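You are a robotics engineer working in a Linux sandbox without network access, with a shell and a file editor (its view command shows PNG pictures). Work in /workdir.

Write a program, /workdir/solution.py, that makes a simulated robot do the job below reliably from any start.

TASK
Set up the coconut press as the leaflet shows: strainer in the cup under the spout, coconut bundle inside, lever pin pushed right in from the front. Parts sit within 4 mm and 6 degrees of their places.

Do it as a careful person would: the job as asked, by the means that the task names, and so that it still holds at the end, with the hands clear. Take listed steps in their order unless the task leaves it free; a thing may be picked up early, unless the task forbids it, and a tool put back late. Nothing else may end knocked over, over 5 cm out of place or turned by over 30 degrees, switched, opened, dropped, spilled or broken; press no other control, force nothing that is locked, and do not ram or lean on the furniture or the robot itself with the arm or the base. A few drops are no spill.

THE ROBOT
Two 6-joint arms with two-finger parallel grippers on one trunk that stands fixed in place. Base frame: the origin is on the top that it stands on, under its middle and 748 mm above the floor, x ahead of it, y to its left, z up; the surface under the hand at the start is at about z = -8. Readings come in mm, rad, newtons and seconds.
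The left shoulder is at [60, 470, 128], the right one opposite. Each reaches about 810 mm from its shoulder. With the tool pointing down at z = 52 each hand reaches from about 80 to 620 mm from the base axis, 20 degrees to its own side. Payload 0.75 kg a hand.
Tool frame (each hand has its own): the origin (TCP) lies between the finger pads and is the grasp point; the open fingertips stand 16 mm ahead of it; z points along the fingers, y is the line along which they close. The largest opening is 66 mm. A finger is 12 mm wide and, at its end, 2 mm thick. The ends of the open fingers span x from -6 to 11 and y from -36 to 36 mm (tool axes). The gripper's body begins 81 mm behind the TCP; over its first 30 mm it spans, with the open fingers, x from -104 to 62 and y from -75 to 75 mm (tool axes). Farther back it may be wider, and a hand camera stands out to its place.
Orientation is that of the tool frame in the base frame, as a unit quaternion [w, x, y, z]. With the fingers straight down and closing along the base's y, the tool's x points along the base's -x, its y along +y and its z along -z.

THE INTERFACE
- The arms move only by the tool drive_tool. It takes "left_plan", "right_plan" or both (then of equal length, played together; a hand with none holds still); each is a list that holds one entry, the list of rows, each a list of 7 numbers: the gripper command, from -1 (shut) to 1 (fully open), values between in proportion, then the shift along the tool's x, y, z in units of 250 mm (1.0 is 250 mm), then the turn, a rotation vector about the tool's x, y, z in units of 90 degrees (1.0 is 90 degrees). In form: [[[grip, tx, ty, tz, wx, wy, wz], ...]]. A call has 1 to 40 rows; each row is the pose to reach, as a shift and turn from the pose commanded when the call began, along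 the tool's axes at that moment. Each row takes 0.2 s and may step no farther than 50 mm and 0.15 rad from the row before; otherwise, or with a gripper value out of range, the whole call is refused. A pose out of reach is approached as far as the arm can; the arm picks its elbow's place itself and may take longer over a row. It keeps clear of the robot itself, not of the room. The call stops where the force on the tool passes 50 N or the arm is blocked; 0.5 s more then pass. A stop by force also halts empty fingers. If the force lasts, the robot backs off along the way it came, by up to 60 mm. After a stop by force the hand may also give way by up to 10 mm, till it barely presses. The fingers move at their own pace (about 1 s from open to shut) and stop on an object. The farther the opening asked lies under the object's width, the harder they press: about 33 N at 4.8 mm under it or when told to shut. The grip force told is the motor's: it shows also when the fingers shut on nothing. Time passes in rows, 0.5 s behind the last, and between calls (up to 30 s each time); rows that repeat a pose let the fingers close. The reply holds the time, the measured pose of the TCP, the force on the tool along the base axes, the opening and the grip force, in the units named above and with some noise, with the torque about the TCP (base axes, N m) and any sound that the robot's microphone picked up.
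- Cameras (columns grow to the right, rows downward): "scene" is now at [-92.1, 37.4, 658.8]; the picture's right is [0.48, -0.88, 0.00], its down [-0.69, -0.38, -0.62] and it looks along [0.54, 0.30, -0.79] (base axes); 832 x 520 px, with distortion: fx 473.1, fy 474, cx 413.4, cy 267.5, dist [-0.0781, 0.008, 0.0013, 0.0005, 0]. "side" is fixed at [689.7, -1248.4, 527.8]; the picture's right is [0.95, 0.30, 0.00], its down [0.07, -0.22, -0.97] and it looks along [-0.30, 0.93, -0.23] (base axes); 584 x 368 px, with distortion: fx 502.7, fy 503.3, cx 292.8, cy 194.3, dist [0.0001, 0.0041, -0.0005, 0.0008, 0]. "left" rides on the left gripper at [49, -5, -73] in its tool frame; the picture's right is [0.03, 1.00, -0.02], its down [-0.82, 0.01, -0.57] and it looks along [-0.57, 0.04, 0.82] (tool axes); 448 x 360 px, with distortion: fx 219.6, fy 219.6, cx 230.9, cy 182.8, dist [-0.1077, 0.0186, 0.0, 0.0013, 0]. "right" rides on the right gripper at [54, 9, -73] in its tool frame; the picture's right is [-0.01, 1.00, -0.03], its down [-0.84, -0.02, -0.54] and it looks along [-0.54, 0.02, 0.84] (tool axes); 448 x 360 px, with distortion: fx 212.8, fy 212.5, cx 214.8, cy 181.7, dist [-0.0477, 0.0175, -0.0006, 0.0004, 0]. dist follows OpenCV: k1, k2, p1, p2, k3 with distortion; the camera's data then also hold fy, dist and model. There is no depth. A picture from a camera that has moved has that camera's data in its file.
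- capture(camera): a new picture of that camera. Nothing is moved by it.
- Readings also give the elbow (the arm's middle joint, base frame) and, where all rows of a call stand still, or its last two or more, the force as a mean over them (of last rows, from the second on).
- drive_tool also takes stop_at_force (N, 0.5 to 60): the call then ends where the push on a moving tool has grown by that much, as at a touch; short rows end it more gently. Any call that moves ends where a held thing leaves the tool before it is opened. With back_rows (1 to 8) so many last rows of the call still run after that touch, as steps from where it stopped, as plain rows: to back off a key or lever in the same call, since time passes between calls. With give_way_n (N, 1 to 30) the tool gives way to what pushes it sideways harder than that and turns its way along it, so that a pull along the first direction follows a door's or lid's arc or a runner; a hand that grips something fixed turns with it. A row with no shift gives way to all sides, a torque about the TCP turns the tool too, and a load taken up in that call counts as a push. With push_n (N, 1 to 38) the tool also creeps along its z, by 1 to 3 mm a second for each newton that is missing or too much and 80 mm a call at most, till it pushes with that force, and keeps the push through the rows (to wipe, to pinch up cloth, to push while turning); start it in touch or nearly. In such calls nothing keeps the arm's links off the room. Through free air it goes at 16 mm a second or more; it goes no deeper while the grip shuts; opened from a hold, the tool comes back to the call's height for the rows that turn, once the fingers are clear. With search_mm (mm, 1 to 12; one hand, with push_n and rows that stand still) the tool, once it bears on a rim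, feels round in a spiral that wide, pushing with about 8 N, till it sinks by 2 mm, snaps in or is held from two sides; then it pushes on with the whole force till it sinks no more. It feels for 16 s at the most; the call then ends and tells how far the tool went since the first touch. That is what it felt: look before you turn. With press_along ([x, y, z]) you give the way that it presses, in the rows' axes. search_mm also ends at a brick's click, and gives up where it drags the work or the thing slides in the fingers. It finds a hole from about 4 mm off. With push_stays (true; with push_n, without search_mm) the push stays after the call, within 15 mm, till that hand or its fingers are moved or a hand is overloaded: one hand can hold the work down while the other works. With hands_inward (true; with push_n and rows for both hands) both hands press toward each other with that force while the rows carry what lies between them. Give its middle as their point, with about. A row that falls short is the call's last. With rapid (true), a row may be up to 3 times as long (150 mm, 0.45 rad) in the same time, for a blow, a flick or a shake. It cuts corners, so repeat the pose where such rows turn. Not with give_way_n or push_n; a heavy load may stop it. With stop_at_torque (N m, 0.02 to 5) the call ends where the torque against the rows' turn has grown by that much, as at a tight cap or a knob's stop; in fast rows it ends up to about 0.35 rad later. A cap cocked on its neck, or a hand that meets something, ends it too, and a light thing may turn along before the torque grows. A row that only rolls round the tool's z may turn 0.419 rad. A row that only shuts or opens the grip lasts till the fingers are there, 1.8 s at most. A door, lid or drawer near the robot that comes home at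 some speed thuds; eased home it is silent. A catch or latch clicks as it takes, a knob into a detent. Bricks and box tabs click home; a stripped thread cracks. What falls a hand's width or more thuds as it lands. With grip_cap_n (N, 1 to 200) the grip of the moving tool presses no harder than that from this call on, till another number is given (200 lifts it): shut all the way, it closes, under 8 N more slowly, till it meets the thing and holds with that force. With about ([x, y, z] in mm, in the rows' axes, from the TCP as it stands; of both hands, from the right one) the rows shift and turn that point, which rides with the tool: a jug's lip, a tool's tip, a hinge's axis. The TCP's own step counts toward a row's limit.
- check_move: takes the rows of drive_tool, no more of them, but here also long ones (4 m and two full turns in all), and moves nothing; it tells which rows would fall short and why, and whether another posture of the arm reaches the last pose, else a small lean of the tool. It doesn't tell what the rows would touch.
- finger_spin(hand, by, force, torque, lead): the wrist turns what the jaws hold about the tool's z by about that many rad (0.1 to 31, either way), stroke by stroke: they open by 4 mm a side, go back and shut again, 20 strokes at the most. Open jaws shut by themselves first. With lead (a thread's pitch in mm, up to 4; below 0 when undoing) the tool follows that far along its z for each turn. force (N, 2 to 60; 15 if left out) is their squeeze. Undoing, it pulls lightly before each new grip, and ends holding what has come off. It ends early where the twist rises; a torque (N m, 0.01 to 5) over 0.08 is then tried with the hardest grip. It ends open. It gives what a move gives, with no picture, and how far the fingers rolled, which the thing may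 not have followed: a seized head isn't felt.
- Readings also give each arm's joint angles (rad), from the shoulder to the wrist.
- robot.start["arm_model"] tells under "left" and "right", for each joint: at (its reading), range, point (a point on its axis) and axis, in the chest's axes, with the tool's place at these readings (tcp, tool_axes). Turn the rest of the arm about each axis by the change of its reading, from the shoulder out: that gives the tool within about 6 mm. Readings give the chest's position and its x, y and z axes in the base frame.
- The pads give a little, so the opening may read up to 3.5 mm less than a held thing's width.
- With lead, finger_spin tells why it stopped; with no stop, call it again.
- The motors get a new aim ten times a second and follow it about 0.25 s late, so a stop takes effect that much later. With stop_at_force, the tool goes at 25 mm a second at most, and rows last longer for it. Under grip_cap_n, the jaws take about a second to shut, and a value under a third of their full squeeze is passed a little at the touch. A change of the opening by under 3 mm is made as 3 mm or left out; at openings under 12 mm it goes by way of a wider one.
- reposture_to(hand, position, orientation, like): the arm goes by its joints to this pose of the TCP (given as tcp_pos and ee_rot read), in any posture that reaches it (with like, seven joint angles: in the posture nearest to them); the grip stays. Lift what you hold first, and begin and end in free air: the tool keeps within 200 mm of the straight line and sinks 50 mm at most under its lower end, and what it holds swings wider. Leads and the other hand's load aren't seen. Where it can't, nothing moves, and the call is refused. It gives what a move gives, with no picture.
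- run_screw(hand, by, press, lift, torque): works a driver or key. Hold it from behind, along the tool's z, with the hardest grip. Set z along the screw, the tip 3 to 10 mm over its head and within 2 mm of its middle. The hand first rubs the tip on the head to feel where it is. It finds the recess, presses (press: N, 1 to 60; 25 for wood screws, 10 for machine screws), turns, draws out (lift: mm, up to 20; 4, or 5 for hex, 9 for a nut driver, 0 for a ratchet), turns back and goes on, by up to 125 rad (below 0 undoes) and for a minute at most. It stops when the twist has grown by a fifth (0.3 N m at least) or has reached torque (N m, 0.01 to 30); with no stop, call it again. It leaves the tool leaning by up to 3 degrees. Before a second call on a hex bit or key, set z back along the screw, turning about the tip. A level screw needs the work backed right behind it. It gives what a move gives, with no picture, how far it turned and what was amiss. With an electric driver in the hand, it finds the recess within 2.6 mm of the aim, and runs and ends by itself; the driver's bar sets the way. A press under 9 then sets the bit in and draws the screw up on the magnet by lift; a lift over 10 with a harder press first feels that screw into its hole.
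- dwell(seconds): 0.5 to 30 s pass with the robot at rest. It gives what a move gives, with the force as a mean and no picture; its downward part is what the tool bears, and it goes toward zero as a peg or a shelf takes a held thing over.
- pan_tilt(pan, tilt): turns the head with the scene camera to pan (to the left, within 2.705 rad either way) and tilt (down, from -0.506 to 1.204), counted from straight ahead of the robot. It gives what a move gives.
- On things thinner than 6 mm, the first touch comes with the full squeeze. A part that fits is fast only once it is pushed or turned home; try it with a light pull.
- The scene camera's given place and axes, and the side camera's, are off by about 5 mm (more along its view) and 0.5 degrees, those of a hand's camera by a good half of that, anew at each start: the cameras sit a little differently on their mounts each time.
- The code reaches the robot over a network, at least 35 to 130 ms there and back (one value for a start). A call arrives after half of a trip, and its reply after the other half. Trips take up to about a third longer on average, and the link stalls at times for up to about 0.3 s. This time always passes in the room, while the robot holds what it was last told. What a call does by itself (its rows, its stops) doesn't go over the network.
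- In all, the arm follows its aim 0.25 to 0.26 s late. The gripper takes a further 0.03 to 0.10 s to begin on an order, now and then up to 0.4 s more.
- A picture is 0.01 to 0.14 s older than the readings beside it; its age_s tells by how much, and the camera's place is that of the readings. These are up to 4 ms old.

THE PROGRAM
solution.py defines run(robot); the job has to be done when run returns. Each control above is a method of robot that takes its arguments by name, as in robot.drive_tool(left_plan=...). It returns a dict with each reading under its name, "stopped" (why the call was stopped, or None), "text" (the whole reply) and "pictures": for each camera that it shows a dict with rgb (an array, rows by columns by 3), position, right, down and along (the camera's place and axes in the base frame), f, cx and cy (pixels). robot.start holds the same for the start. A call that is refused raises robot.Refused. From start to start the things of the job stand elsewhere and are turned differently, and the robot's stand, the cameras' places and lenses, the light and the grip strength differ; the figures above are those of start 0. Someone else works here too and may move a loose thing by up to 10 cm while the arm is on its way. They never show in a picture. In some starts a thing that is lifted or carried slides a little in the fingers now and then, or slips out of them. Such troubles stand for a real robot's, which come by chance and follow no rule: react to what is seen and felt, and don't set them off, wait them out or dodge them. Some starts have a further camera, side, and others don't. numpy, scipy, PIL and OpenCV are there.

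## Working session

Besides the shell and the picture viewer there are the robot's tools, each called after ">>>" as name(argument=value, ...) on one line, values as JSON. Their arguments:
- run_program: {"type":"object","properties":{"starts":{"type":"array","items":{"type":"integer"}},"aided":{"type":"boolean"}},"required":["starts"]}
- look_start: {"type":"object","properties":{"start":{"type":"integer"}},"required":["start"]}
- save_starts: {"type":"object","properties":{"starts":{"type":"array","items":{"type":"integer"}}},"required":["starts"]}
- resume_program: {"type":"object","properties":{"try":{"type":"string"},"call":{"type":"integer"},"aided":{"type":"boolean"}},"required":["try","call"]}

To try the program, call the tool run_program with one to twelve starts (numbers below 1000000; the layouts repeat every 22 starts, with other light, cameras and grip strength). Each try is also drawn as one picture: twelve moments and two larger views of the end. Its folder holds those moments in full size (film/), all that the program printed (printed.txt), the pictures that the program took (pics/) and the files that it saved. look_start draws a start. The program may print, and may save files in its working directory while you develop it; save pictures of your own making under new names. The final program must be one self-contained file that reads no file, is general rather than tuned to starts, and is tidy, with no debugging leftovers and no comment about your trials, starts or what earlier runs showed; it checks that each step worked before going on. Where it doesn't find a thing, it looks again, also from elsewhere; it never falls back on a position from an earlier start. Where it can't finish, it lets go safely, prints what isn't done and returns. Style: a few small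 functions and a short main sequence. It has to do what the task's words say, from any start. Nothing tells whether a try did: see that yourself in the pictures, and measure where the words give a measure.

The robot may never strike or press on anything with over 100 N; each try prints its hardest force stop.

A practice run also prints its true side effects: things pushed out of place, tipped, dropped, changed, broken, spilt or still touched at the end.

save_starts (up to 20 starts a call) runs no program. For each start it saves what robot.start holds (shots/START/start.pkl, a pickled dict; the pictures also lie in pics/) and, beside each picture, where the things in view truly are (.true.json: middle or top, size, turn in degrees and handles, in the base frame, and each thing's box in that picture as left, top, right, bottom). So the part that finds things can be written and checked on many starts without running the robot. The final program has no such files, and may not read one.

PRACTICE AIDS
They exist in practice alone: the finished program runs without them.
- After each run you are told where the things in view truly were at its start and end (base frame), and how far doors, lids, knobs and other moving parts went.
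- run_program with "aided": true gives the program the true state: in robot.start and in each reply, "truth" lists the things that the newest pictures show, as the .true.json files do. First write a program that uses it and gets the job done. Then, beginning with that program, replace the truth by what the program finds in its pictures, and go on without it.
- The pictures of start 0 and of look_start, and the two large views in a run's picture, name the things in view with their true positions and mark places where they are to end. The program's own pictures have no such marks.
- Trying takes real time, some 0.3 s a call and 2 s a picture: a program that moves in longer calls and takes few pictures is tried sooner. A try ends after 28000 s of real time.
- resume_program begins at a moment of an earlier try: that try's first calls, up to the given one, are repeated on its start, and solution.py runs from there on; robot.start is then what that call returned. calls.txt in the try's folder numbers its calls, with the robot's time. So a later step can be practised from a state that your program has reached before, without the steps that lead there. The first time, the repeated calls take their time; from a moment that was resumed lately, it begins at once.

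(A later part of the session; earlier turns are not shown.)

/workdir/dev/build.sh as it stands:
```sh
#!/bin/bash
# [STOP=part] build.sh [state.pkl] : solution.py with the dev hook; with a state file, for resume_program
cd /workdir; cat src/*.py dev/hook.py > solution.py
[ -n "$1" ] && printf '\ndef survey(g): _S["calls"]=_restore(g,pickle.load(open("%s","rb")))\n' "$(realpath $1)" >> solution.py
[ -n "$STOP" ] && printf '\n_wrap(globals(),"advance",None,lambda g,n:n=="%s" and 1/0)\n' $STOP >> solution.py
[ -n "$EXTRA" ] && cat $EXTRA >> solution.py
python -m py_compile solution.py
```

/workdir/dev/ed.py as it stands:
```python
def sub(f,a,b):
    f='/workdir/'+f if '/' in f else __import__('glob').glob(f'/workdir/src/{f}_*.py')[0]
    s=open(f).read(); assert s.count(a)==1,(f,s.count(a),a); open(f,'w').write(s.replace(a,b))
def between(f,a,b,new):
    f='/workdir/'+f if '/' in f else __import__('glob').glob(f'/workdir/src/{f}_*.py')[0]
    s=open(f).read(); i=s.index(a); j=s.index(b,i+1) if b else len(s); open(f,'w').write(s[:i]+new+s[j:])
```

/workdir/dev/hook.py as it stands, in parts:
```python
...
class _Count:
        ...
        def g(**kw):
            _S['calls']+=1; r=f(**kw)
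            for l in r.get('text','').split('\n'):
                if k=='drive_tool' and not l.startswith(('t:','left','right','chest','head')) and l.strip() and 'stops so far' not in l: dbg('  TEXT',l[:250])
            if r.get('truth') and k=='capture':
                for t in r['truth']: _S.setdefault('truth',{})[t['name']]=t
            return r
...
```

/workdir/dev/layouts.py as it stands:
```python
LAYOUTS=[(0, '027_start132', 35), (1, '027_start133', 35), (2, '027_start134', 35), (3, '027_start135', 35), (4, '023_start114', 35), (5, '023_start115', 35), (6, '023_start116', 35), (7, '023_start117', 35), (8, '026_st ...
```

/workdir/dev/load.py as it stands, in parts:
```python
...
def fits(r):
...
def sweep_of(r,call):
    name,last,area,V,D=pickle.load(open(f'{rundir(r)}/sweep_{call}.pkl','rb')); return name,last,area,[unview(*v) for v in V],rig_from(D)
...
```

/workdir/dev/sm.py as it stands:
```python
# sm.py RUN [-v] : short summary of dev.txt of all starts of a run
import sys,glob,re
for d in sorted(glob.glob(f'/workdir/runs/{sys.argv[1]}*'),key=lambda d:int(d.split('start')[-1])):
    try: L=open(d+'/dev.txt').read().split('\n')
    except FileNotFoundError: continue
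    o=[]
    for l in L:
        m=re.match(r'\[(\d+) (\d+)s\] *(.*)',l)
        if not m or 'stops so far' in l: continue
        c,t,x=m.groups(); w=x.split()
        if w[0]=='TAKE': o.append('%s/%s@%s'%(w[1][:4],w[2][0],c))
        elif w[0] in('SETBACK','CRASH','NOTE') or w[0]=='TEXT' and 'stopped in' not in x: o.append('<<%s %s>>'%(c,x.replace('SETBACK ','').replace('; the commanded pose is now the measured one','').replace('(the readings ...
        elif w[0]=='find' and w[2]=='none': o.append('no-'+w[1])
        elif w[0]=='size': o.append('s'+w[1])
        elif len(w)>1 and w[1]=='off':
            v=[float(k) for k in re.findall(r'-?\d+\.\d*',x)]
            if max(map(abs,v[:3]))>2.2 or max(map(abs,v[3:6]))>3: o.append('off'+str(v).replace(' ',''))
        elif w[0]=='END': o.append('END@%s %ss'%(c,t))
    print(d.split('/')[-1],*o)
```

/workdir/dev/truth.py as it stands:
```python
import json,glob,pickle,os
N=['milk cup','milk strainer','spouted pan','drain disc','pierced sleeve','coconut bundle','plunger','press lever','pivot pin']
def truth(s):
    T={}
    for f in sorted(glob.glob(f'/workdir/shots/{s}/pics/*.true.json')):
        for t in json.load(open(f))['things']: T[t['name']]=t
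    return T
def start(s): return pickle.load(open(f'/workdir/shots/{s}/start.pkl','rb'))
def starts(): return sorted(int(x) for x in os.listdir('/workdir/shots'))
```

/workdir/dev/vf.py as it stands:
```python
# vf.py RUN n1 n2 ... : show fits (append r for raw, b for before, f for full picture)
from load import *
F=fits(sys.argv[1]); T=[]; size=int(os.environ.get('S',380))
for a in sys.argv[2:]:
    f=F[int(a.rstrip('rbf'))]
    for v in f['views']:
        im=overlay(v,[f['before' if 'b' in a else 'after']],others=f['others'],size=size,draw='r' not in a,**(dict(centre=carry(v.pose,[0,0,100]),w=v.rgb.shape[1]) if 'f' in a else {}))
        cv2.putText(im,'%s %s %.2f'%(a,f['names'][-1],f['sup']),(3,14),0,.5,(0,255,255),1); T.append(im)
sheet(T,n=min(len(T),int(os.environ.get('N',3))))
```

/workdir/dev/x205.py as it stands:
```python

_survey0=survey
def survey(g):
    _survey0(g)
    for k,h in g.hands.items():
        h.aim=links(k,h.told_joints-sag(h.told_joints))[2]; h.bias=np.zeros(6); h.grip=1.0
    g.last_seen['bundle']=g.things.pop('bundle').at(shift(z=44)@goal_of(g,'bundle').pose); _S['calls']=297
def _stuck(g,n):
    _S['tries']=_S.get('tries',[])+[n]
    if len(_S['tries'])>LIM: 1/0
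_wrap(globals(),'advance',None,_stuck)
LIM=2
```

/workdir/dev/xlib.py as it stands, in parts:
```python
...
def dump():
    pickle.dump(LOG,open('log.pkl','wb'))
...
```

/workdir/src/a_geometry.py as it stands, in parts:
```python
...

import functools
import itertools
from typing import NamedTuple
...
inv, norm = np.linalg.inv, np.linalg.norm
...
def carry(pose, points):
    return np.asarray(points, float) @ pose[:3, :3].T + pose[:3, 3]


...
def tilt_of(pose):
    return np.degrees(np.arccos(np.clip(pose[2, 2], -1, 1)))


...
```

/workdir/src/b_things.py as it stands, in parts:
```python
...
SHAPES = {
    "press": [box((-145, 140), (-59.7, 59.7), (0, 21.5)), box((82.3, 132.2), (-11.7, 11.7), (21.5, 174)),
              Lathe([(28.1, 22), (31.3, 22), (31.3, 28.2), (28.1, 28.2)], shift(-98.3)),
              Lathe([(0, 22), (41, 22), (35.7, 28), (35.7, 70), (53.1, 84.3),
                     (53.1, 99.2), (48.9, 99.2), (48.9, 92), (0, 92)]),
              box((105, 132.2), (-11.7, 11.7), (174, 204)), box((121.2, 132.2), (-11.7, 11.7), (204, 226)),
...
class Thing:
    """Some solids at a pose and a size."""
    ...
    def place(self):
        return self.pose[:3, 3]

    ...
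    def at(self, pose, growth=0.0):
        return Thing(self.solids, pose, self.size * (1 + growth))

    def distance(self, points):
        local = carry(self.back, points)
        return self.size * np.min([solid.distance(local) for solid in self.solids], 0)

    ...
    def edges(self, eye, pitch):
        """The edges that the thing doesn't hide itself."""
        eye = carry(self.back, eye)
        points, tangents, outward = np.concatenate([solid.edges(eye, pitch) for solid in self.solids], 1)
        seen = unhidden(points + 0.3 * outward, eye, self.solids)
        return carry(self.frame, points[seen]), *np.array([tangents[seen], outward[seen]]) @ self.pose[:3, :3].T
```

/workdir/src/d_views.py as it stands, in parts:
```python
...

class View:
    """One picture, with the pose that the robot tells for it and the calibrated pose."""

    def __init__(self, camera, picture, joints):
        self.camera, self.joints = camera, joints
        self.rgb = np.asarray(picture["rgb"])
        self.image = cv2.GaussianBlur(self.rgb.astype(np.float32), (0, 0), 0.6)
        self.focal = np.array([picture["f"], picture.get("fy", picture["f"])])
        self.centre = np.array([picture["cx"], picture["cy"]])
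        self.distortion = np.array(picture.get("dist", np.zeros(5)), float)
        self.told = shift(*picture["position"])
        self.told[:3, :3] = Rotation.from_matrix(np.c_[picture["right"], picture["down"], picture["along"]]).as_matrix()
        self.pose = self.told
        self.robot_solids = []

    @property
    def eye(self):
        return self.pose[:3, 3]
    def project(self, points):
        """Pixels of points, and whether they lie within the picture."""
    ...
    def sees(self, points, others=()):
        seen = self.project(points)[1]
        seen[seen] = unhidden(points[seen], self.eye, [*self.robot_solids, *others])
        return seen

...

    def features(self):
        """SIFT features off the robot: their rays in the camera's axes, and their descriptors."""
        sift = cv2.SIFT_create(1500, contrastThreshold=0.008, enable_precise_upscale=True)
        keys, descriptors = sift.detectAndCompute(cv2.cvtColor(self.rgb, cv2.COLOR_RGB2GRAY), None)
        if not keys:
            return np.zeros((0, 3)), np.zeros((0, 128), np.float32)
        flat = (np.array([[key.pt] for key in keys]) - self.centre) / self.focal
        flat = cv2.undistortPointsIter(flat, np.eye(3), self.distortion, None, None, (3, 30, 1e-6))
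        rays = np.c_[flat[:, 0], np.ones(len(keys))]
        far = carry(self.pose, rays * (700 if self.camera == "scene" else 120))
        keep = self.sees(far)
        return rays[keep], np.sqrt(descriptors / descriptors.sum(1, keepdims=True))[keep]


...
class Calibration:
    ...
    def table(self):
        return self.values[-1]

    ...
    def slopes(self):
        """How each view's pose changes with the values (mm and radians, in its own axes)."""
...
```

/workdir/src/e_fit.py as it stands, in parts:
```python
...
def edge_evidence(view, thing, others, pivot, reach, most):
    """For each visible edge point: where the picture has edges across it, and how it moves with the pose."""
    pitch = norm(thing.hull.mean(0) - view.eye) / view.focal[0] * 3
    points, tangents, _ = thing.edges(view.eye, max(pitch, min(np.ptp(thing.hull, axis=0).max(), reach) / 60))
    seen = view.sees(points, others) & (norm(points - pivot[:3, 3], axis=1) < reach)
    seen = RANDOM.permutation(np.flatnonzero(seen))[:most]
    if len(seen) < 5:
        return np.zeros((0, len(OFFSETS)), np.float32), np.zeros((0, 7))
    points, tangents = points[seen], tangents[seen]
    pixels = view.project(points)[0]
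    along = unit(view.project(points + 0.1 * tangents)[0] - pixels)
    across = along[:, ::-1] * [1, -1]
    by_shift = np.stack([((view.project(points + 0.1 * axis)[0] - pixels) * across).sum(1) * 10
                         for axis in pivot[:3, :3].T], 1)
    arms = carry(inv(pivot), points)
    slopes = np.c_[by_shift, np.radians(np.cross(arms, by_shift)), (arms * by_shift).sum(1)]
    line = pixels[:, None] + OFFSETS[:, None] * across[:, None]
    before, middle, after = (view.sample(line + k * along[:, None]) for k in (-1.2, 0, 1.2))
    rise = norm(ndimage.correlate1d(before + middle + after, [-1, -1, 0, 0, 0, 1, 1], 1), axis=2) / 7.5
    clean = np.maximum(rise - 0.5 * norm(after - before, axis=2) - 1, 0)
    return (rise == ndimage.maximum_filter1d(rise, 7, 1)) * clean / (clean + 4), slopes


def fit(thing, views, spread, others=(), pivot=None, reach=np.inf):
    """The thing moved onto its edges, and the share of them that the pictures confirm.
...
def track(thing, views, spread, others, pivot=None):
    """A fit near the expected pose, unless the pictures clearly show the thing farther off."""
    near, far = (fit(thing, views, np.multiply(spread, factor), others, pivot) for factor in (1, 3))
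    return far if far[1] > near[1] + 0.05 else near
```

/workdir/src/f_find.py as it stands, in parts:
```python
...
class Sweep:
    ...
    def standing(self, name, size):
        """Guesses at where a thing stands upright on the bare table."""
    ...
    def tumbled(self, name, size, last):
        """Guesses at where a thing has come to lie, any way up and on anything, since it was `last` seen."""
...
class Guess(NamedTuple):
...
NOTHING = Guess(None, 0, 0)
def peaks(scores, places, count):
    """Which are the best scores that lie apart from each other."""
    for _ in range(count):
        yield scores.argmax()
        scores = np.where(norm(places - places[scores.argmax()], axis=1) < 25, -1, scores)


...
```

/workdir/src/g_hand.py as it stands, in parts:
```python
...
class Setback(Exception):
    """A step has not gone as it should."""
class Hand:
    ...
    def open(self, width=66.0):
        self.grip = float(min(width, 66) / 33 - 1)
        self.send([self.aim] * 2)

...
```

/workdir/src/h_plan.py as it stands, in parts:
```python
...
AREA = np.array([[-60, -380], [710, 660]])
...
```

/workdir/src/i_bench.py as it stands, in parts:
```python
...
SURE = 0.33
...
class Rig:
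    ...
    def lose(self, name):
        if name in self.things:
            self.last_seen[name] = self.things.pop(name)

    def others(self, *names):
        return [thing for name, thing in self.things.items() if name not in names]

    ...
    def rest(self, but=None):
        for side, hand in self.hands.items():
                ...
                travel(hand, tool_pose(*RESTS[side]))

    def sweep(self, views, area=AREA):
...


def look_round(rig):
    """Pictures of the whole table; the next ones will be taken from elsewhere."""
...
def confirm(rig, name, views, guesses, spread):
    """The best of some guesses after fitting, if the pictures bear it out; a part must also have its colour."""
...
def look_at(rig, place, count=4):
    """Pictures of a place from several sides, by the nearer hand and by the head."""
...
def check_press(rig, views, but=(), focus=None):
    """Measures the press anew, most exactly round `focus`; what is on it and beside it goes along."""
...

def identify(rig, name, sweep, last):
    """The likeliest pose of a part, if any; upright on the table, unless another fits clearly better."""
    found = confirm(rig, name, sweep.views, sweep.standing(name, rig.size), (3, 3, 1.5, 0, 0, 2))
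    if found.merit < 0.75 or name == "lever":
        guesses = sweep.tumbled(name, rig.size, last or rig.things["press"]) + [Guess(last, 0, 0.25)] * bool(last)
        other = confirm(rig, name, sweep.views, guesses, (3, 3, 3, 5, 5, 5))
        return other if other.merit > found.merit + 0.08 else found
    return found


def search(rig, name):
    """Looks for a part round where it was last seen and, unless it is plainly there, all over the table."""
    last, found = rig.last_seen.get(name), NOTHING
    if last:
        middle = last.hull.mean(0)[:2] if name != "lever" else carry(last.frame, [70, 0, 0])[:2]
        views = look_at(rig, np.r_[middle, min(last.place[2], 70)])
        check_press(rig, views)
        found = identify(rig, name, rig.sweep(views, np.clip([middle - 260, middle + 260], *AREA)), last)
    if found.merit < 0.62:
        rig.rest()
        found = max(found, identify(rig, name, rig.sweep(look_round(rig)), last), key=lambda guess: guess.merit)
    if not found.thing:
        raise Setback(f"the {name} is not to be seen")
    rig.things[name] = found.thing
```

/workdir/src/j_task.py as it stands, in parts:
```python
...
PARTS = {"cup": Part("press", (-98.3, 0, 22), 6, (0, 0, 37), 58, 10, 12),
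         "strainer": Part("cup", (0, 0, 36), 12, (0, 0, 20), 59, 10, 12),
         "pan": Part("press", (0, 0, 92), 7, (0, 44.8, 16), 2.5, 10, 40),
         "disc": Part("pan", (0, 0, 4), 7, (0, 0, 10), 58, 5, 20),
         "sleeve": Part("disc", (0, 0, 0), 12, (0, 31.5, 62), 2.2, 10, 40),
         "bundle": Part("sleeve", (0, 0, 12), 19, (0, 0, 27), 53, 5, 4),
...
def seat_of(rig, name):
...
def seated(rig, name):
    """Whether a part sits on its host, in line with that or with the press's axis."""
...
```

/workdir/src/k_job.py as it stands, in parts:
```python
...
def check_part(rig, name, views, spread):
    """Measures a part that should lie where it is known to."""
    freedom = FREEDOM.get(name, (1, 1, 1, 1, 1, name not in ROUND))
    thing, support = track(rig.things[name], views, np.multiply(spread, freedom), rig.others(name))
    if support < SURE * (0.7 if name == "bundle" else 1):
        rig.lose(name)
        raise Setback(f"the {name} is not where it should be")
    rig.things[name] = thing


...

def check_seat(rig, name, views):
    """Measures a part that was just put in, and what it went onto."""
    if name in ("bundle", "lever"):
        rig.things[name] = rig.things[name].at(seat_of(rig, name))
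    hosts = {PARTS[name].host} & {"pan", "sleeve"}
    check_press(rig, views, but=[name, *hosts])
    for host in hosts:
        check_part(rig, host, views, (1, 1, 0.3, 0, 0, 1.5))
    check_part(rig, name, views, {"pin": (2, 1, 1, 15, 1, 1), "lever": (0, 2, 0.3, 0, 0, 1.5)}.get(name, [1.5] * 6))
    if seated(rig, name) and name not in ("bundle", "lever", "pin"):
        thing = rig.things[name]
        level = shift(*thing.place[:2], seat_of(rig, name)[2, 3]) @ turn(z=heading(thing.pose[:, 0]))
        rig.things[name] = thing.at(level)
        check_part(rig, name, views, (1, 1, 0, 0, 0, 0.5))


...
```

```bash
cd /workdir; cp -r src /tmp/src_036; cat dev/ed.py; cd dev; python - <<'E'
from ed import *
sub('a',"import functools\n","import copy\nimport functools\n")
sub('d',"        self.robot_solids = []\n\n","        self.robot_solids = []\n        self.free = np.ones(self.rgb.shape[:2], np.uint8)  # the pixels whose edges count\n\n")
sub('d','''    def features(self):
''','''    def counts(self, pixels):
        return cv2.remap(self.free, pixels.astype(np.float32), None, cv2.INTER_NEAREST, borderValue=1) > 0

    def without(self, things):
        """The view, less the edges that these things account for."""
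        view, free = copy.copy(self), self.free.copy()
        for thing in things:
            points = thing.edges(self.eye, 1.5)[0]
            points = points[self.sees(points, [other for other in things if other is not thing])]
            columns, rows = self.project(points)[0].round().astype(int).T
            free[rows, columns] = 0
        view.free = cv2.erode(free, KERNEL)
        return view

    def features(self):
''')
sub('d','class View:','KERNEL = np.ones((3, 3), np.uint8)\n\n\nclass View:')
sub('e','''    return (rise == ndimage.maximum_filter1d(rise, 7, 1)) * clean / (clean + 4), slopes
''','''    peaks = view.counts(line) * (rise == ndimage.maximum_filter1d(rise, 7, 1)) * clean / (clean + 4)
    own = view.counts(pixels[None])[0]
    return peaks[own], slopes[own]
''')
E
cat > t17.py <<'E'
# guesses of the recorded searches, cached
from load import *
L=[l.split()[:2] for l in open('/tmp/sw.txt') if int(l[:3])>=23]
skip={('027_start131','342'),('027_start133','168'),('027_start133','203'),('027_start134','317'),('027_start134','408'),('027_start134','371')}|{('033_start177',k) for k in '430 484 501 538 555 592'.split()}
for r,c in [l for l in L if tuple(l) not in skip][int(sys.argv[1])::2]:
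    try: name,last,area,V,g=sweep_of(r,c)
    except Exception as e: print(r,c,repr(e)); continue
    last=None if last is None else Thing(SHAPES[name],last,g.size)
    sw=g.sweep(V,area); st=sw.standing(name,g.size); tu=sw.tumbled(name,g.size,last or g.things['press'])
    pickle.dump([[(x.thing.pose,x.support,x.likeness) for x in G] for G in (st,tu)],open(f'/tmp/gs_{r}_{c}.pkl','wb'))
E
(python t17.py 0 & python t17.py 1; wait) 2>&1 | tail; ls /tmp/gs_* | wc -l
```

```text
def sub(f,a,b):
    f='/workdir/'+f if '/' in f else __import__('glob').glob(f'/workdir/src/{f}_*.py')[0]
    s=open(f).read(); assert s.count(a)==1,(f,s.count(a),a); open(f,'w').write(s.replace(a,b))
def between(f,a,b,new):
    f='/workdir/'+f if '/' in f else __import__('glob').glob(f'/workdir/src/{f}_*.py')[0]
    s=open(f).read(); i=s.index(a); j=s.index(b,i+1) if b else len(s); open(f,'w').write(s[:i]+new+s[j:])
66
```

```bash
cd /workdir/dev; cat > t18.py <<'E'
# true and false supports of the recorded searches, with and without masks
from load import *
import re
TR={}
for l in open('/tmp/sw.txt'):
    w=l.split(); m=re.search(r'\{ *(\[[^]]*\])',l)
    if m: TR[w[0],w[1]]=eval(m[1])
TR.update({('027_start130',k):[321,343,22] for k in('72','141')}); TR['027_start131','306']=[203,-49,30]; TR.update({('027_start133',k):[175,272,21] for k in('96','133')}); TR['027_start134','281']=[437,221,27]
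TR['027_start129','352']=[424,170,3]; TR['033_start177','609']=[424,260,28]
out={}
for f in sorted(glob.glob('/tmp/gs_*.pkl'))[int(sys.argv[1])::2]:
    r,c=f[8:-4].rsplit('_',1); name,last,area,V,g=sweep_of(r,c)
    st,tu=pickle.load(open(f,'rb')); O=g.others(name); known=[t for k,t in g.things.items() if k in SHAPES]
    VS=[V]
    for k in (3,5):
        KERNEL=cv2.getStructuringElement(cv2.MORPH_RECT if k==3 else cv2.MORPH_ELLIPSE,(k,k)); View.without.__globals__['KERNEL']=KERNEL
        VS.append([v.without(known) for v in V])
    G=[(p,l,(3,3,1.5,0,0,2),'st') for p,s,l in st]+[(p,l,(3,3,3,5,5,5),'tu') for p,s,l in tu]
    if last is not None: G.append((last,.25,(3,3,3,5,5,5),'last'))
    if PARTS[name].host in g.things: G.append((seat_of(g,name),.25,(3,3,1.5,0,0,2),'seat'))
    R=[]
    for p,l,sp,kind in G:
        if l<=.08: continue
        t,s=fit(Thing(SHAPES[name],p,g.size),V,sp,O)
        S=[s]+[fit(t,W,np.multiply(sp,.3),O)[1] if s>.25 else 0 for W in VS[1:]]
        R.append((kind,l,S,np.mean(t.bounds,0),tilt_of(t.pose),norm(np.mean(t.bounds,0)-TR.get((r,c),[0,0,999]))))
    out[r,c,name,len(V)]=R
pickle.dump(out,open(f'/tmp/t18_{sys.argv[1]}.pkl','wb'))
E
cat > t19.py <<'E'
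import pickle,numpy as np
out={**pickle.load(open('/tmp/t18_0.pkl','rb')),**pickle.load(open('/tmp/t18_1.pkl','rb'))}
f=lambda R:' '.join('%2.0f'%(100*max([x[2][k] for x in R],default=0)) for k in range(3))
for key,R in sorted(out.items(),key=lambda kv:(kv[0][2],kv[0])):
    print(key[0][:3],key[0][9:],key[1],key[2][:4],key[3],'T',f([x for x in R if x[5]<12]),'F',f([x for x in R if x[5]>45 and x[0]!='seat']),'S',f([x for x in R if x[5]>12 and x[0]=='seat']))
E
time (python t18.py 0 & python t18.py 1; wait) 2>&1 | tail; python t19.py
```

```text
026 128 307 bund 5 T 56 55 55 F 13  0  0 S  0  0  0
027 132 365 bund 5 T 63 62 62 F 16  0  0 S 24  0  0
032 157 260 bund 5 T 52 52 52 F 14  0  0 S  9  0  0
038 205 313 bund 5 T 55 56 56 F 45 22 18 S  0  0  0
023 117 56 cup 5 T 58 58 58 F 19  0  0 S 13  0  0
027 129 78 cup 5 T 48 48 48 F 29 30 30 S 20  0  0
027 130 109 cup 16 T 47 48 48 F 21  0  0 S 21  0  0
027 130 127 cup 5 T  0  0  0 F 28 28 28 S 26  6  9
027 130 141 cup 5 T  0  0  0 F 25  6  7 S 26  4  5
027 130 72 cup 5 T 53 53 53 F 28 24 22 S 15  0  0
027 132 77 cup 5 T 59 59 59 F 44 44 44 S 22  0  0
027 133 133 cup 16 T 61 60 61 F 50 26 26 S 25  0  0
027 133 77 cup 5 T 57 56 56 F 52 15 15 S 20  0  0
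027 133 96 cup 5 T  0  0  0 F 32 32 32 S 16  0  0
028 130 72 cup 5 T 50 48 49 F 27 26 26 S 12  0  0
029 133 78 cup 5 T 51 51 52 F 47 10  8 S 18  0  0
032 145 54 cup 5 T 49 49 49 F 34 30 30 S 13  0  0
032 159 53 cup 5 T 44 44 44 F 26 28 28 S 13  0  0
027 129 352 disc 5 T 62 62 62 F 17  0  0 S 15  0  0
027 134 161 disc 5 T 67 67 66 F 19  0  0 S 16  0  0
027 134 200 disc 5 T 77 77 77 F 44 16 20 S 23  0  0
027 135 238 disc 5 T 68 69 69 F 53 26 27 S 31 20 21
031 139 214 disc 5 T 73 73 73 F 19  0  0 S 27 17 17
033 183 217 disc 5 T 63 64 63 F 21  0  0 S 22  0  0
034 194 171 disc 5 T 60 60 60 F 24  0  0 S 18  0  0
027 132 561 leve 5 T 68 68 68 F 28 28 28 S 24  0  0
027 135 491 leve 5 T 66 66 66 F 44 44 44 S 25  0  0
031 138 431 leve 5 T 66 66 66 F 46 47 47 S 20  0  0
031 139 720 leve 5 T 72 72 72 F 46 47 47 S 14  0  0
032 159 424 leve 5 T 56 56 56 F 26 27 27 S 17  0  0
033 183 478 leve 5 T 52 52 51 F 39 38 38 S 18  0  0
023 117 215 pan 5 T 51 51 51 F 23  0  0 S 18  0  0
026 128 151 pan 5 T 54 54 54 F 32 32 32 S 22  0  0
027 129 234 pan 5 T 54 53 53 F 22  0  0 S 24  0  0
027 129 275 pan 5 T 50 49 49 F 24  0  0 S 22  0  0
027 131 178 pan 5 T 56 56 56 F 20  0  0 S 17  0  0
027 135 162 pan 5 T 51 51 51 F 39 39 39 S 15  0  0
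031 139 439 pan 5 T 47 46 47 F 18  0  0 S  0  0  0
033 176 168 pan 5 T 54 54 54 F 34 34 35 S 20  0  0
033 185 139 pan 5 T 53 53 53 F 42 42 42 S 23  0  0
034 190 166 pan 5 T 49 49 49 F 36 36 36 S 23  0  0
027 129 641 pin 5 T 56 56 56 F 27 27 27 S 14  0  0
027 135 591 pin 5 T 46 46 46 F 43 41 41 S 20  0  0
026 126 444 plun 5 T 52 52 52 F  9  0  0 S 27 18 22
031 143 303 plun 5 T 54 54 53 F 16  0  0 S 25 16 20
032 157 372 plun 5 T 57 57 57 F 22  0  0 S 15  0  0
032 164 362 plun 5 T 52 53 53 F  8  0  0 S 25  0  0
026 140 207 slee 5 T 50 50 50 F 24  0  0 S 11  0  0
027 131 306 slee 5 T 55 55 55 F 24  0  0 S 14  0  0
027 131 377 slee 16 T 54 54 54 F 26 26 26 S 16  0  0
027 134 281 slee 5 T 54 56 56 F 33 35 35 S 19  0  0
027 134 352 slee 16 T 53 54 54 F 25  0  0 S 18  0  0
027 135 293 slee 5 T 49 49 49 F 24  0  0 S 14  0  0
030 131 306 slee 5 T 50 50 50 F 21  0  0 S 16  0  0
033 177 393 slee 5 T  0  0  0 F 15  0  0 S 11  0  0
033 177 447 slee 5 T  0  0  0 F 23  0  0 S 11  0  0
033 177 609 slee 5 T 43 43 43 F 33 33 33 S 10  0  0
034 192 208 slee 5 T 51 51 51 F 25  0  0 S 13  0  0
034 193 348 slee 5 T 49 48 48 F 26 26 27 S  0  0  0
026 126 97 stra 5 T 51 51 51 F  8  0  0 S 29 15 20
027 129 158 stra 5 T 67 66 66 F 10  0  0 S 36 15 16
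027 131 100 stra 5 T 51 51 51 F 18  0  0 S 33 16 12
027 132 154 stra 5 T 66 66 66 F 13  0  0 S 30  9  9
033 176 94 stra 5 T 55 55 55 F  6  0  0 S 32 17 17
033 177 98 stra 5 T 50 50 51 F  6  0  0 S 31 15  9
034 197 99 stra 5 T 55 55 55 F 19  0  0 S 24  0  0
real	8m43.553s
user	16m28.334s
sys	0m1.699s
```

```bash
cd /workdir
cd dev; python - <<'E'
from ed import *
sub('d','KERNEL = np.ones((3, 3), np.uint8)\n\n\nclass View:','class View:')
between('d','    def without(','    def features','''    def without(self, things, *screens):
        """The view, less the edges that these things account for where nothing screens them."""
        view, free = copy.copy(self), self.free.copy()
        for thing in things:
            points = thing.edges(self.eye, 1.5)[0]
            points = points[self.sees(points, [other for other in (*things, *screens) if other is not thing])]
            columns, rows = self.project(points)[0].round().astype(int).T
            free[rows, columns] = 0
        view.free = cv2.erode(free, np.ones((3, 3)))
        return view

''')
E
cat > t20.py <<'E'
# recorded check_part fits, with and without masks
from load import *
R=[]
for d in sorted(glob.glob('/workdir/runs/03[2-4]_*'))[int(sys.argv[1])::2]:
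    r=d.split('/')[-1]
    for n,f in fits(r).items():
        k=f['names'][0]
        if len(f['names'])>1 or k=='press' or not np.allclose(f['pivot'],f['before'].pose): continue
        if f['before'].hull[:,2].min()<8: continue
        O=f['others']; t0=time.time()
        near=[o for o in O if o.distance(f['before'].hull).min()<60]
        W=[v.without(near,f['before']) for v in f['views']]; dt=time.time()-t0
        a,sa=track(f['before'],f['views'],f['spread'],O); b,sb=track(f['before'],W,f['spread'],O)
        R.append((k,r,n,sa,sb,norm(np.mean(a.bounds,0)-np.mean(b.bounds,0)),norm(np.mean(a.bounds,0)-np.mean(f['after'].bounds,0)),dt))
pickle.dump(R,open(f'/tmp/t20_{sys.argv[1]}.pkl','wb'))
E
time (python t20.py 0 & python t20.py 1; wait) 2>&1 | tail; python - <<'E'
import pickle,numpy as np
np.set_printoptions(precision=2,suppress=True)
R=pickle.load(open('/tmp/t20_0.pkl','rb'))+pickle.load(open('/tmp/t20_1.pkl','rb'))
for k in sorted({r[0] for r in R}):
    X=[r for r in R if r[0]==k]; A=np.array([r[3:] for r in X])
    print(k,len(A),'sup',np.percentile(A[:,0],[0,10,50]),np.percentile(A[:,1],[0,10,50]),'diff',np.percentile(A[:,2],[50,90,100]),'noise',np.percentile(A[:,3],[50,90,100]),'%.2fs'%A[:,4].mean(),X[A[:,2].argmax()][1:3],X[A[:,1].argmin()][1:3])
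E
```

```text
bundle 40 sup [0.31 0.43 0.48] [0.26 0.41 0.48] diff [ 0.03  0.1  13.21] noise [0.02 0.08 0.1 ] 0.08s ('033_start183', 89) ('033_start183', 89)
cup 44 sup [0.46 0.54 0.66] [0.45 0.55 0.67] diff [0.02 0.07 0.17] noise [0.   0.03 0.03] 0.05s ('034_start194', 12) ('034_start194', 13)
disc 44 sup [0.59 0.65 0.72] [0.58 0.65 0.72] diff [0.01 0.04 0.1 ] noise [0.01 0.02 0.21] 0.07s ('034_start194', 55) ('032_start164', 53)
lever 22 sup [0.49 0.51 0.58] [0.41 0.51 0.59] diff [0.09 0.25 0.49] noise [0.01 0.05 0.07] 0.06s ('034_start194', 117) ('032_start160', 109)
pan 66 sup [0.36 0.52 0.63] [0.36 0.52 0.63] diff [0.02 0.05 0.18] noise [0.01 0.03 0.05] 0.06s ('034_start197', 54) ('034_start193', 39)
pin 22 sup [0.61 0.63 0.69] [0.61 0.64 0.69] diff [0.08 0.2  0.24] noise [0.07 0.12 0.15] 0.05s ('032_start160', 122) ('033_start176', 145)
plunger 44 sup [0.54 0.59 0.68] [0.55 0.59 0.69] diff [0.06 0.27 0.66] noise [0.01 0.05 0.1 ] 0.08s ('034_start194', 105) ('032_start164', 111)
sleeve 147 sup [0.22 0.51 0.61] [0.23 0.51 0.61] diff [0.05 0.14 1.13] noise [0.01 0.03 0.92] 0.08s ('034_start192', 67) ('033_start177', 91)
strainer 44 sup [0.41 0.69 0.77] [0.43 0.69 0.79] diff [0.02 0.08 1.53] noise [0.01 0.03 1.52] 0.05s ('033_start180', 26) ('033_start180', 26)
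real	1m34.242s
user	3m1.282s
sys	0m2.737s
```

```bash
cd /workdir/dev; grep -n -A3 -B6 "fit#89 " ../runs/033_start183/dev.txt | cut -c1-170;  python - <<'E'
import pickle,numpy as np
R=pickle.load(open('/tmp/t20_0.pkl','rb'))+pickle.load(open('/tmp/t20_1.pkl','rb'))
for r in sorted(R,key=lambda r:r[4])[:14]: print(r[:3],np.round(r[3:6],2))
E
S=330 python vf.py 033_start183 89 89r 89fr
```

```text
169-[324 91s]   fit#86 bundle 0.49 [-0.7 -0.3  1.2 -0.  -0.  -0. ]
170-[324 91s]   TB [364.0, 94.0, 159.0] tilt 1 sleeve [366.0, 94.0, 119.0] mine [368.2  99.8 160.9] [369.6 100.2 122.6]
171-[324 91s] bundle tool x [-0.6  0.8  0. ]
172-[328 91s]   creep -0.9 5,7,-2 3,3,-1 6,-1,9 F [-6.  8. -4.]
173-[331 91s]   fit#87 whole 0.48 [ 0.2  0.7 -0.3  0.  -0.  -0.1]
174-[331 92s]   fit#88 sleeve 0.70 [-5.6  0.   0.1  0.  -0.  -0. ]
175:[331 92s]   fit#89 bundle 0.53 [ 0.5 -7.7  0.  -0.  -0.  -0. ]
176-[331 92s]   TB [359.0, 94.0, 113.0] tilt 0 sleeve [361.0, 94.0, 119.0] mine [362.6 100.3 117. ] [364.8 100.6 122.4]
177-[331 92s] bundle off [ 0.5 -2.1 -0.1 -0.  -0.  -0. ]
178-[334 93s]   fit#90 sleeve 0.67 [-0.3  0.5  1.2 -0.   0.   0. ]
('sleeve', '033_start177', 91) [0.22 0.23 0.01]
('bundle', '033_start183', 89) [ 0.51  0.26 13.21]
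('bundle', '033_start176', 85) [0.31 0.33 0.03]
('bundle', '033_start176', 90) [0.34 0.34 0.05]
('pan', '034_start193', 39) [0.36 0.36 0.03]
('sleeve', '034_start192', 68) [0.4  0.4  0.16]
('bundle', '032_start159', 93) [0.42 0.41 0.05]
('lever', '032_start160', 109) [0.51 0.41 0.04]
('bundle', '032_start164', 90) [0.43 0.42 0.11]
('bundle', '034_start192', 81) [0.41 0.42 0.02]
('strainer', '033_start180', 26) [0.41 0.43 1.53]
('sleeve', '034_start192', 67) [0.46 0.43 1.13]
('sleeve', '032_start159', 75) [0.43 0.43 0.05]
('bundle', '034_start194', 82) [0.44 0.44 0.1 ]
```

View /tmp/a.png

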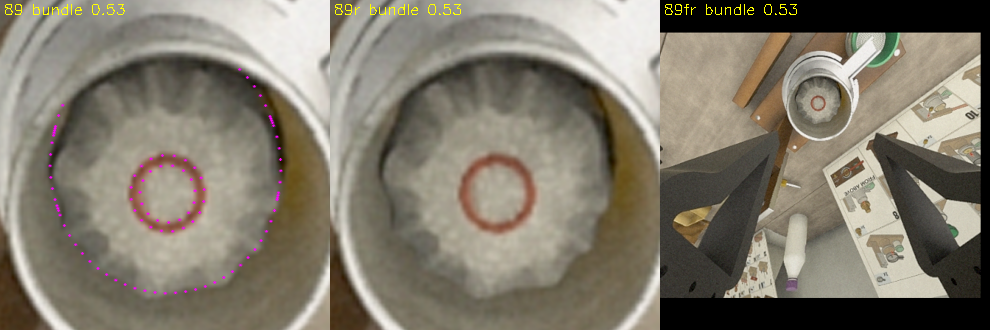

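```bash
cd /workdir/dev; python - <<'E'
from ed import *
between('d','    def without(','    def features','''    def without(self, things):
        """The view, less the edges that these things account for."""
        view, free = copy.copy(self), self.free.copy()
        for thing in things:
            points = thing.edges(self.eye, 1.5)[0]
            points = points[self.sees(points, [other for other in things if other is not thing])]
            columns, rows = self.project(points)[0].round().astype(int).T
            free[rows, columns] = 0
        view.free = cv2.erode(free, np.ones((3, 3)))
        return view

''')
between('i','def identify(',None,'''def identify(rig, name, sweep, last):
    """The likeliest pose of a part, if any; upright on the table or in its seat, unless another fits clearly better."""
    views = [view.without(rig.others("leaflet")) for view in sweep.views]
    in_seat = Guess(Thing(SHAPES[name], seat_of(rig, name), rig.size), 0, 0.25)
    found = confirm(rig, name, views, [in_seat, *sweep.standing(name, rig.size)], (3, 3, 1.5, 0, 0, 2))
    if found.merit < 0.75 or name == "lever":
        guesses = sweep.tumbled(name, rig.size, last or rig.things["press"]) + [Guess(last, 0, 0.25)] * bool(last)
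        other = confirm(rig, name, views, guesses, (3, 3, 3, 5, 5, 5))
        return other if other.merit > found.merit + 0.08 else found
    return found


def search(rig, name):
    """Looks for a part round where it was last seen and, unless it is plainly there, all over the table."""
    last, found = rig.last_seen.get(name), NOTHING
    if last:
        middle = last.hull.mean(0)[:2] if name != "lever" else carry(last.frame, [70, 0, 0])[:2]
        views = look_at(rig, np.r_[middle, min(last.place[2], 70)])
        check_press(rig, views)
        found = identify(rig, name, rig.sweep(views, np.clip([middle - 260, middle + 260], *AREA)), last)
    if found.merit < 0.67:
        rig.rest()
        found = max(found, identify(rig, name, rig.sweep(look_round(rig)), last), key=lambda guess: guess.merit)
    if not found.thing:
        raise Setback(f"the {name} is not to be seen")
    rig.things[name] = found.thing
''')
sub('k','support < SURE * (0.7 if name == "bundle" else 1):','support < SURE:')
E
cat ../src/h_plan.py; cd ..; for d in 023_start117 026_start128 031_start138 032_start157 032_start159 033_start176 033_start183; do echo $d $(grep -B14 "held thing left" runs/$d/dev.txt | grep -E "shut|TAKE|settle|SETBACK" | sed -E 's/^\[([0-9]*) [^]]*\] */\1 /; s/the .* arm was stopped: stopped in//; s/\(.*//; s/effort.*//' | cut -c1-30| tr '\n' '|'); done
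```

```text
# ---------------------------------------------------------------- ways that keep clear

def fill(block, spacing):
    spans = [np.linspace(a, b, int((b - a) / spacing) + 2) for a, b in zip(block.hull.min(0), block.hull.max(0))]
    return list(itertools.product(*spans))


FINGER_POINTS = np.vstack([FINGER.hull, FINGER.edges(None, 8)[0]])
PALM_POINTS = np.vstack([fill(block, 20) for block in PALM])
FIXTURES = [Thing([solid]) for solid in (rod(54, -10, 45), rod(38, 0, 700, turn(y=-9.7)),
                                         *[box((-150, 168), (y - 107, y + 107), (-10, 8)) for y in (470, -470)],
                                         *[rod(100, 0, 150, shift(60, y)) for y in (470, -470)])]
AREA = np.array([[-60, -380], [710, 660]])


def finger_points(width):
    one = FINGER_POINTS + [0, width / 2, 0]
    return np.vstack([one, one * [1, -1, 1]])


def gaps(points, radii, obstacles):
    """The least gap between some balls and each obstacle."""
    least, radii = np.full(len(obstacles), 40.0), np.broadcast_to(radii, len(points))
    for k, obstacle in enumerate(obstacles):
        near = np.maximum(obstacle.bounds[0] - points, points - obstacle.bounds[1]).max(1) - radii < 40
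        if near.any():
            least[k] = min(40, (obstacle.distance(points[near]) - radii[near]).min())
    return least


def clearance(hand, joints, width, obstacles, load=None):
    """The gaps of the arm to the table and to each obstacle, and those of what it carries."""
    frames = hand.frames(joints)
    groups = [(carry(frames[2], finger_points(width)), 0), (carry(frames[2], PALM_POINTS), 5)]
    groups += [(carry(frames[k], np.linspace(low, high, 8)[:, None] * UP), radius + 5)
               for k, radius, low, high in ARM[1:]]
    points = np.vstack([group for group, _ in groups])
    radii = np.concatenate([np.full(len(group), radius) for group, radius in groups])
    carried = gaps(carry(frames[2], load.wires[::2]), 0, obstacles) if load else []
    return np.r_[(points[:, 2] - radii)[radii > 0].min() - hand.rig.table, gaps(points, radii, obstacles), carried]


class Route:
    """Ways for a hand to a pose. A way bends at four points, each at a height, drawn inward and swung aside (mm)."""

    def __init__(self, hand, tool):
        self.hand, self.obstacles = hand, hand.rig.obstacles() + hand.rig.clutter
        self.direct = np.linspace(hand.joints, hand.joints_near(tool), 4)
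        self.poses = [hand.frames(joints)[2] for joints in self.direct]
        self.ends = [(self.poses[k][:3, 3], self.gap(self.direct[k])) for k in (0, -1)]
        self.lowest = 115
        if hand.load:
            self.relief = Relief(self.obstacles, hand.rig.table, AREA)
            self.lowest = hand.tool[2, 3] - hand.held.hull[:, 2].min() + hand.rig.top_of_loose_parts() + 15

    def gap(self, joints):
        return clearance(self.hand, joints, self.hand.width, self.obstacles, self.hand.load)

    def waypoints(self, way):
        bends = []
        for pose, (height, inward, aside) in zip(self.poses, way):
            toward = unit((SHOULDERS[self.hand.side] - pose[:3, 3]) * [1, 1, 0])
            moved = shift(*inward * toward + (max(height, self.lowest) - pose[2, 3]) * UP) @ pose
            bends.append(self.hand.joints_near(moved) + np.eye(6)[0] * aside / 7)
        return [self.direct[0], *bends, self.direct[-1]]

    def exposure(self, tools):
        """The way's length; it counts for more where the load is high up or over something."""
        rates = np.full(len(tools), 0.2)
        for k, tool in enumerate(tools if self.hand.load else []):
            points = carry(tool, self.hand.load.wires[::4])
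            fall = points[:, 2].min() / 100
            rates[k] += 0.3 * fall + (1 + fall) * self.relief.under(points + 12 * unit(points - points.mean(0))).any()
        return norm(np.diff(np.array(tools)[:, :3, 3], axis=0), axis=1) @ rates[1:]

    def cost(self, way, enough):
        """A way's cost, up to `enough`; how much closer to things it comes than is wanted, and than is safe."""
        steps = [self.direct[0], *self.hand.between(self.waypoints(way), 20)]
        tools = [self.hand.frames(joints)[2] for joints in steps]
        cost, close, unsafe = self.exposure(tools), 0, 0
        for k in RANDOM.permutation(len(steps)):
            if cost >= enough:
                break
            wanted = np.min([gap - 2 + 0.1 * norm(tools[k][:3, 3] - place) for place, gap in self.ends], 0).clip(max=22)
            gap = self.gap(steps[k])
            cost += 20 * ((wanted - gap).clip(0) ** 2).sum()
            close, unsafe = max(close, *wanted - gap), max(unsafe, *(wanted - 7).clip(max=7) - gap)
        return cost, close, unsafe

    def best(self):
        least, best = (np.inf, np.inf, np.inf), None
        top = max(self.lowest, *[place[2] + 10 for place, _ in self.ends])
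        for rise, *inward in sorted(itertools.product(range(0, 290, 35), (0, 70, 140), (0, 70, 140)), key=sum):
            way = np.c_[np.full(4, top + rise), np.linspace(*inward, 4), np.zeros(4)]
            if least[1] > 1 and (cost := self.cost(way, least[0]))[0] < least[0]:
                least, best = cost, way
        for _ in range(300):
            change = RANDOM.normal(size=(4, 3)) * RANDOM.choice([10, 30, 80]) * (RANDOM.random((4, 1)) < 0.4)
            way = best + change * [[1, 0.4, 0.4], [1, 1, 1], [1, 1, 1], [1, 1, 1]]
            if change.any() and (self.hand.load or least[1] > 1) and (cost := self.cost(way, least[0]))[0] < least[0]:
                least, best = cost, way
        if least[2] > 0:
            raise Setback(f"no free way for the {self.hand.side} arm")
        return self.waypoints(best)[1:]


def travel(hand, tool):
    hand.follow(Route(hand, tool).best(), 22 if hand.load else 30)


def tightness(room):
    return np.inf if room < -3.5 else 12 / (max(room, 1) + 1) + 6 * max(1 - room, 0)


def effort(hand, tool, width, obstacles, approach, margin=0.0):
    """How awkward it is to come to this pose from `approach` away, for things in the way and for the joints."""
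    postures = [hand.joints_at(shift(*approach * share) @ tool) for share in (0, 0.5, 1)]
    spare = min(((joints - JOINT_RANGE) * [[1], [-1]]).min() for joints in postures)
    strain, crowding = tightness(spare - margin) / 2 + (postures[0][5] / 150) ** 2 + (postures[0][3] / 60) ** 2, 0
    for joints in postures:
        if np.isfinite(strain + crowding):
            crowding = max(crowding, tightness(clearance(hand, joints, width, obstacles).min() - margin))
    return strain + crowding
023_start117 164 settle 5 [ 0.2 -0.3 1.7]|177 TAKE pan left |185 settle 3 [ 0.2 -0.4 0.8]|191 shut 2.0 33.2|192 SETBACK row 7 |
026_start128 96 settle 5 [ 0.1 -0.1 1.3]|109 TAKE pan left |118 settle 4 [-0.1 -0.6 0.5]|125 shut 3.1 24.7|127 SETBACK row 6 |267 TAKE bundle left |276 settle 4 [-0.3 0.6 -2. ]|281 shut 48.1 3.6|285 SETBACK row 8 |
031_start138 389 TAKE lever left |397 settle 1 [ 0.4 -0.7 1.6]|404 shut 20.0 26.2|408 SETBACK row 19 |
032_start157 322 shut 3.0 20.0|325 settle 3 [-0.3 0.2 0.5]|332 TAKE plunger left |338 settle 1 [-0.1 0.8 1.3]|345 shut 32.6 19.8|349 SETBACK row 4 |
032_start159 388 TAKE lever left |393 settle 0 [-0.5 -0. -0.1]|399 shut 21.8 23.7|401 SETBACK row 7 |
033_start176 117 settle 3 [ 0.2 -0.1 0.7]|130 TAKE pan left |136 settle 1 [-0.7 0. -0.4]|142 shut 2.0 25.6|144 SETBACK row 7 |
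033_start183 437 TAKE lever left |445 settle 3 [-0. -0.3 -0.4]|452 shut 22.0 30.4|454 SETBACK row 7 |
```

```bash
cd /workdir/dev; python - <<'E'
from ed import *
between('i','def search(',None,'''def search(rig, name):
    """Looks for a part where it was last seen and, unless it is plainly there, all round; returns the pictures."""
    last, found, views = rig.last_seen.get(name), NOTHING, []
    if last:
        middle = last.hull.mean(0)[:2] if name != "lever" else carry(last.frame, [70, 0, 0])[:2]
        views = look_at(rig, np.r_[middle, min(last.place[2], 70)])
        check_press(rig, views)
        found = identify(rig, name, rig.sweep(views, np.clip([middle - 260, middle + 260], *AREA)), last)
    if found.merit < 0.67:
        rig.rest()
        sweep = rig.sweep(look_round(rig))
        found = max(found, identify(rig, name, sweep, last), key=lambda guess: guess.merit)
        views += sweep.views
    if not found.thing:
        raise Setback(f"the {name} is not to be seen")
    rig.things[name] = found.thing
    return views
''')
sub('k','''    for host in hosts:
        check_part(rig, host, views, (1, 1, 0.3, 0, 0, 1.5))
''','''    if hosts:
        check_host(rig, name, views)
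''')
sub('k','def check_seat(','''def check_host(rig, name, views):
    """Measures what a part went into; the bundle goes along with it, and any part is lost with it."""
    try:
        check_part(rig, PARTS[name].host, views, (1, 1, 0.3, 0, 0, 1.5))
    except Setback:
        rig.lose(name)
        raise
    if name == "bundle":
        rig.things[name] = rig.things[name].at(seat_of(rig, name))


def check_seat(''')
sub('k','''        search(rig, name)
''','''        views = search(rig, name)
        if seated(rig, name):
            check_seat(rig, name, views)
''')
E
cd ..; sed -i 's/^LIM=2/LIM=12/' dev/x205.py; EXTRA=dev/x205.py dev/build.sh runs/037_start205/state_263.pkl; awk 'length>120' src/*.py
```

```text
(no output)
```

>>> resume_program(try="036_start205", call=297, aided=true)

```text
start 205: the program ran to its end; ended at 931 s after 355 calls; force stops 0; side effects: none; picture: runs/039_start205/film.png
truly, at the start (base frame, mm): milk cup middle [252.0, 308.0, 14.0], turned -103.0 degrees; milk strainer middle [170.0, 367.0, 2.0], turned -140.0 degrees; spouted pan middle [376.0, 394.0, 1.0], turned -96.0 degrees; drain disc middle [382.0, 275.0, -4.0], turned -44.0 degrees; pierced sleeve middle [515.0, 457.0, 27.0], turned -30.0 degrees; coconut bundle middle [172.0, -86.0, 10.0], turned -98.0 degrees; plunger middle [346.0, -113.0, 17.0], turned 101.0 degrees; press lever middle [275.0, 115.0, 4.0], turned -93.0 degrees; pivot pin middle [455.0, -145.0, 0.0], turned -72.0 degrees; powder drawer middle [253.0, -409.0, 14.0], turned -112.0 degrees; copper hopper middle [432.0, -425.0, 20.0], turned -55.0 degrees; clamp plate middle [416.0, -566.0, 7.0], turned -96.0 degrees; plate rest middle [416.0, -566.0, -3.0], turned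 -96.0 degrees; wing nut middle [283.0, -304.0, 1.0], turned -136.0 degrees; wing nut middle [359.0, -281.0, 1.0], turned -89.0 degrees; picture leaflet middle [570.0, -614.0, 120.0], turned -96.0 degrees
truly, at the end (base frame, mm): milk cup middle [375.0, 187.0, 35.0], turned 160.0 degrees; milk strainer middle [376.0, 187.0, 58.0], turned -176.0 degrees; spouted pan middle [367.0, 114.0, 89.0], turned -97.0 degrees; pierced sleeve middle [364.0, 93.0, 119.0], turned -107.0 degrees; plunger middle [365.0, 93.0, 159.0], turned -95.0 degrees; press lever middle [367.0, 115.0, 199.0], turned -96.0 degrees; pivot pin middle [347.0, 0.0, 199.0], turned -95.0 degrees; woven tray middle [288.0, 719.0, 3.0], turned -99.0 degrees; powder drawer middle [253.0, -409.0, 14.0], turned -112.0 degrees; clamp plate middle [416.0, -566.0, 7.0], turned -96.0 degrees; copper hopper middle [432.0, -425.0, 20.0], turned -55.0 degrees; plate rest middle [416.0, -566.0, -3.0], turned -96.0 degrees; wing nut middle [283.0, -304.0, 1.0], turned -136.0 degrees; drip plate middle [478.0, 655.0, -2.0], turned -81.0 degrees; coffee cup middle [476.0, 774.0, 23.0], turned -91.0 degrees; spacer middle [164.0, -285.0, 6.0], turned -115.0 degrees
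Setback: the left arm was stopped: stopped in row 8 (left hand): the held thing left the tool; the commanded pose is now the measured one
Setback: the plunger is not in the fingers
```

```bash
cd /workdir
python dev/sm.py 039; grep -E "find|truth|TRUE|TB| off " runs/039_start205/dev.txt | cut -c1-260
```

```text
039_start205 plun/r@355 plun/l@404 <<422 left arm was stopped: stopped in row 8 (left hand): held thing left tool>> <<428 plunger is not in fingers>> plun/l@445 leve/l@492 leve/l@532 pin/r@588 END@650 46s <<652 NOTE OK worst 2.3 strainer>>
[313 5s] find bundle [370.9  97.5  97.6] yaw -96 tilt 0 sup 0.57 like 0.25
[313 5s] truth {'centre': [369.0, 91.0, 113.0], 'yaw': 4.0, 'tilt': 0}
[313 8s]   TB [369.0, 91.0, 113.0] tilt 0 sleeve [367.0, 93.0, 119.0] mine [370.7  97.4 116.1] [369.4  99.1 121.4]
[336 10s]   TB [366.0, 96.0, 113.0] tilt 0 sleeve [363.0, 95.0, 119.0] mine [367.9 102.3 116.7] [365.4 101.4 121.9]
[355 12s]   TB [366.0, 95.0, 113.0] tilt 0 sleeve [364.0, 93.0, 119.0] mine [368.4 102.1 117.5] [367.4  99.  122.7]
[422 18s] SETBACK the left arm was stopped: stopped in row 8 (left hand): the held thing left the tool; the commanded pose is now the measured one
[428 18s] SETBACK the plunger is not in the fingers
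[445 22s] find plunger [214.    3.6  -7.3] yaw -0 tilt 0 sup 0.66 like 0.21
[445 22s] truth {'centre': [210.0, -2.0, 17.0], 'yaw': 154.0, 'tilt': 0}
[492 30s] plunger off [-0.1  0.5 -0.   0.  -0.  -0.2]
[588 39s] lever off [-0.  -1.7 -0.1  0.  -0.   0.3]
[648 46s] pin off [-0.8  0.4 -1.5  0.2 -1.6  0.3]
[652 46s] TRUE cup(1.0,1.0,0.7) stra(0.9,2.0,0.7) pan(0.4,0.4,0.1 y-1) disc(0.5,-0.6,0.0) slee(1.5,-0.5,0.9) bund(-0.7,1.3,0.1) plun(1.4,0.5,0.9) leve(0.5,0.3,-0.1 y-0) pin(-0.4,-0.4,-0.1 y1)
```

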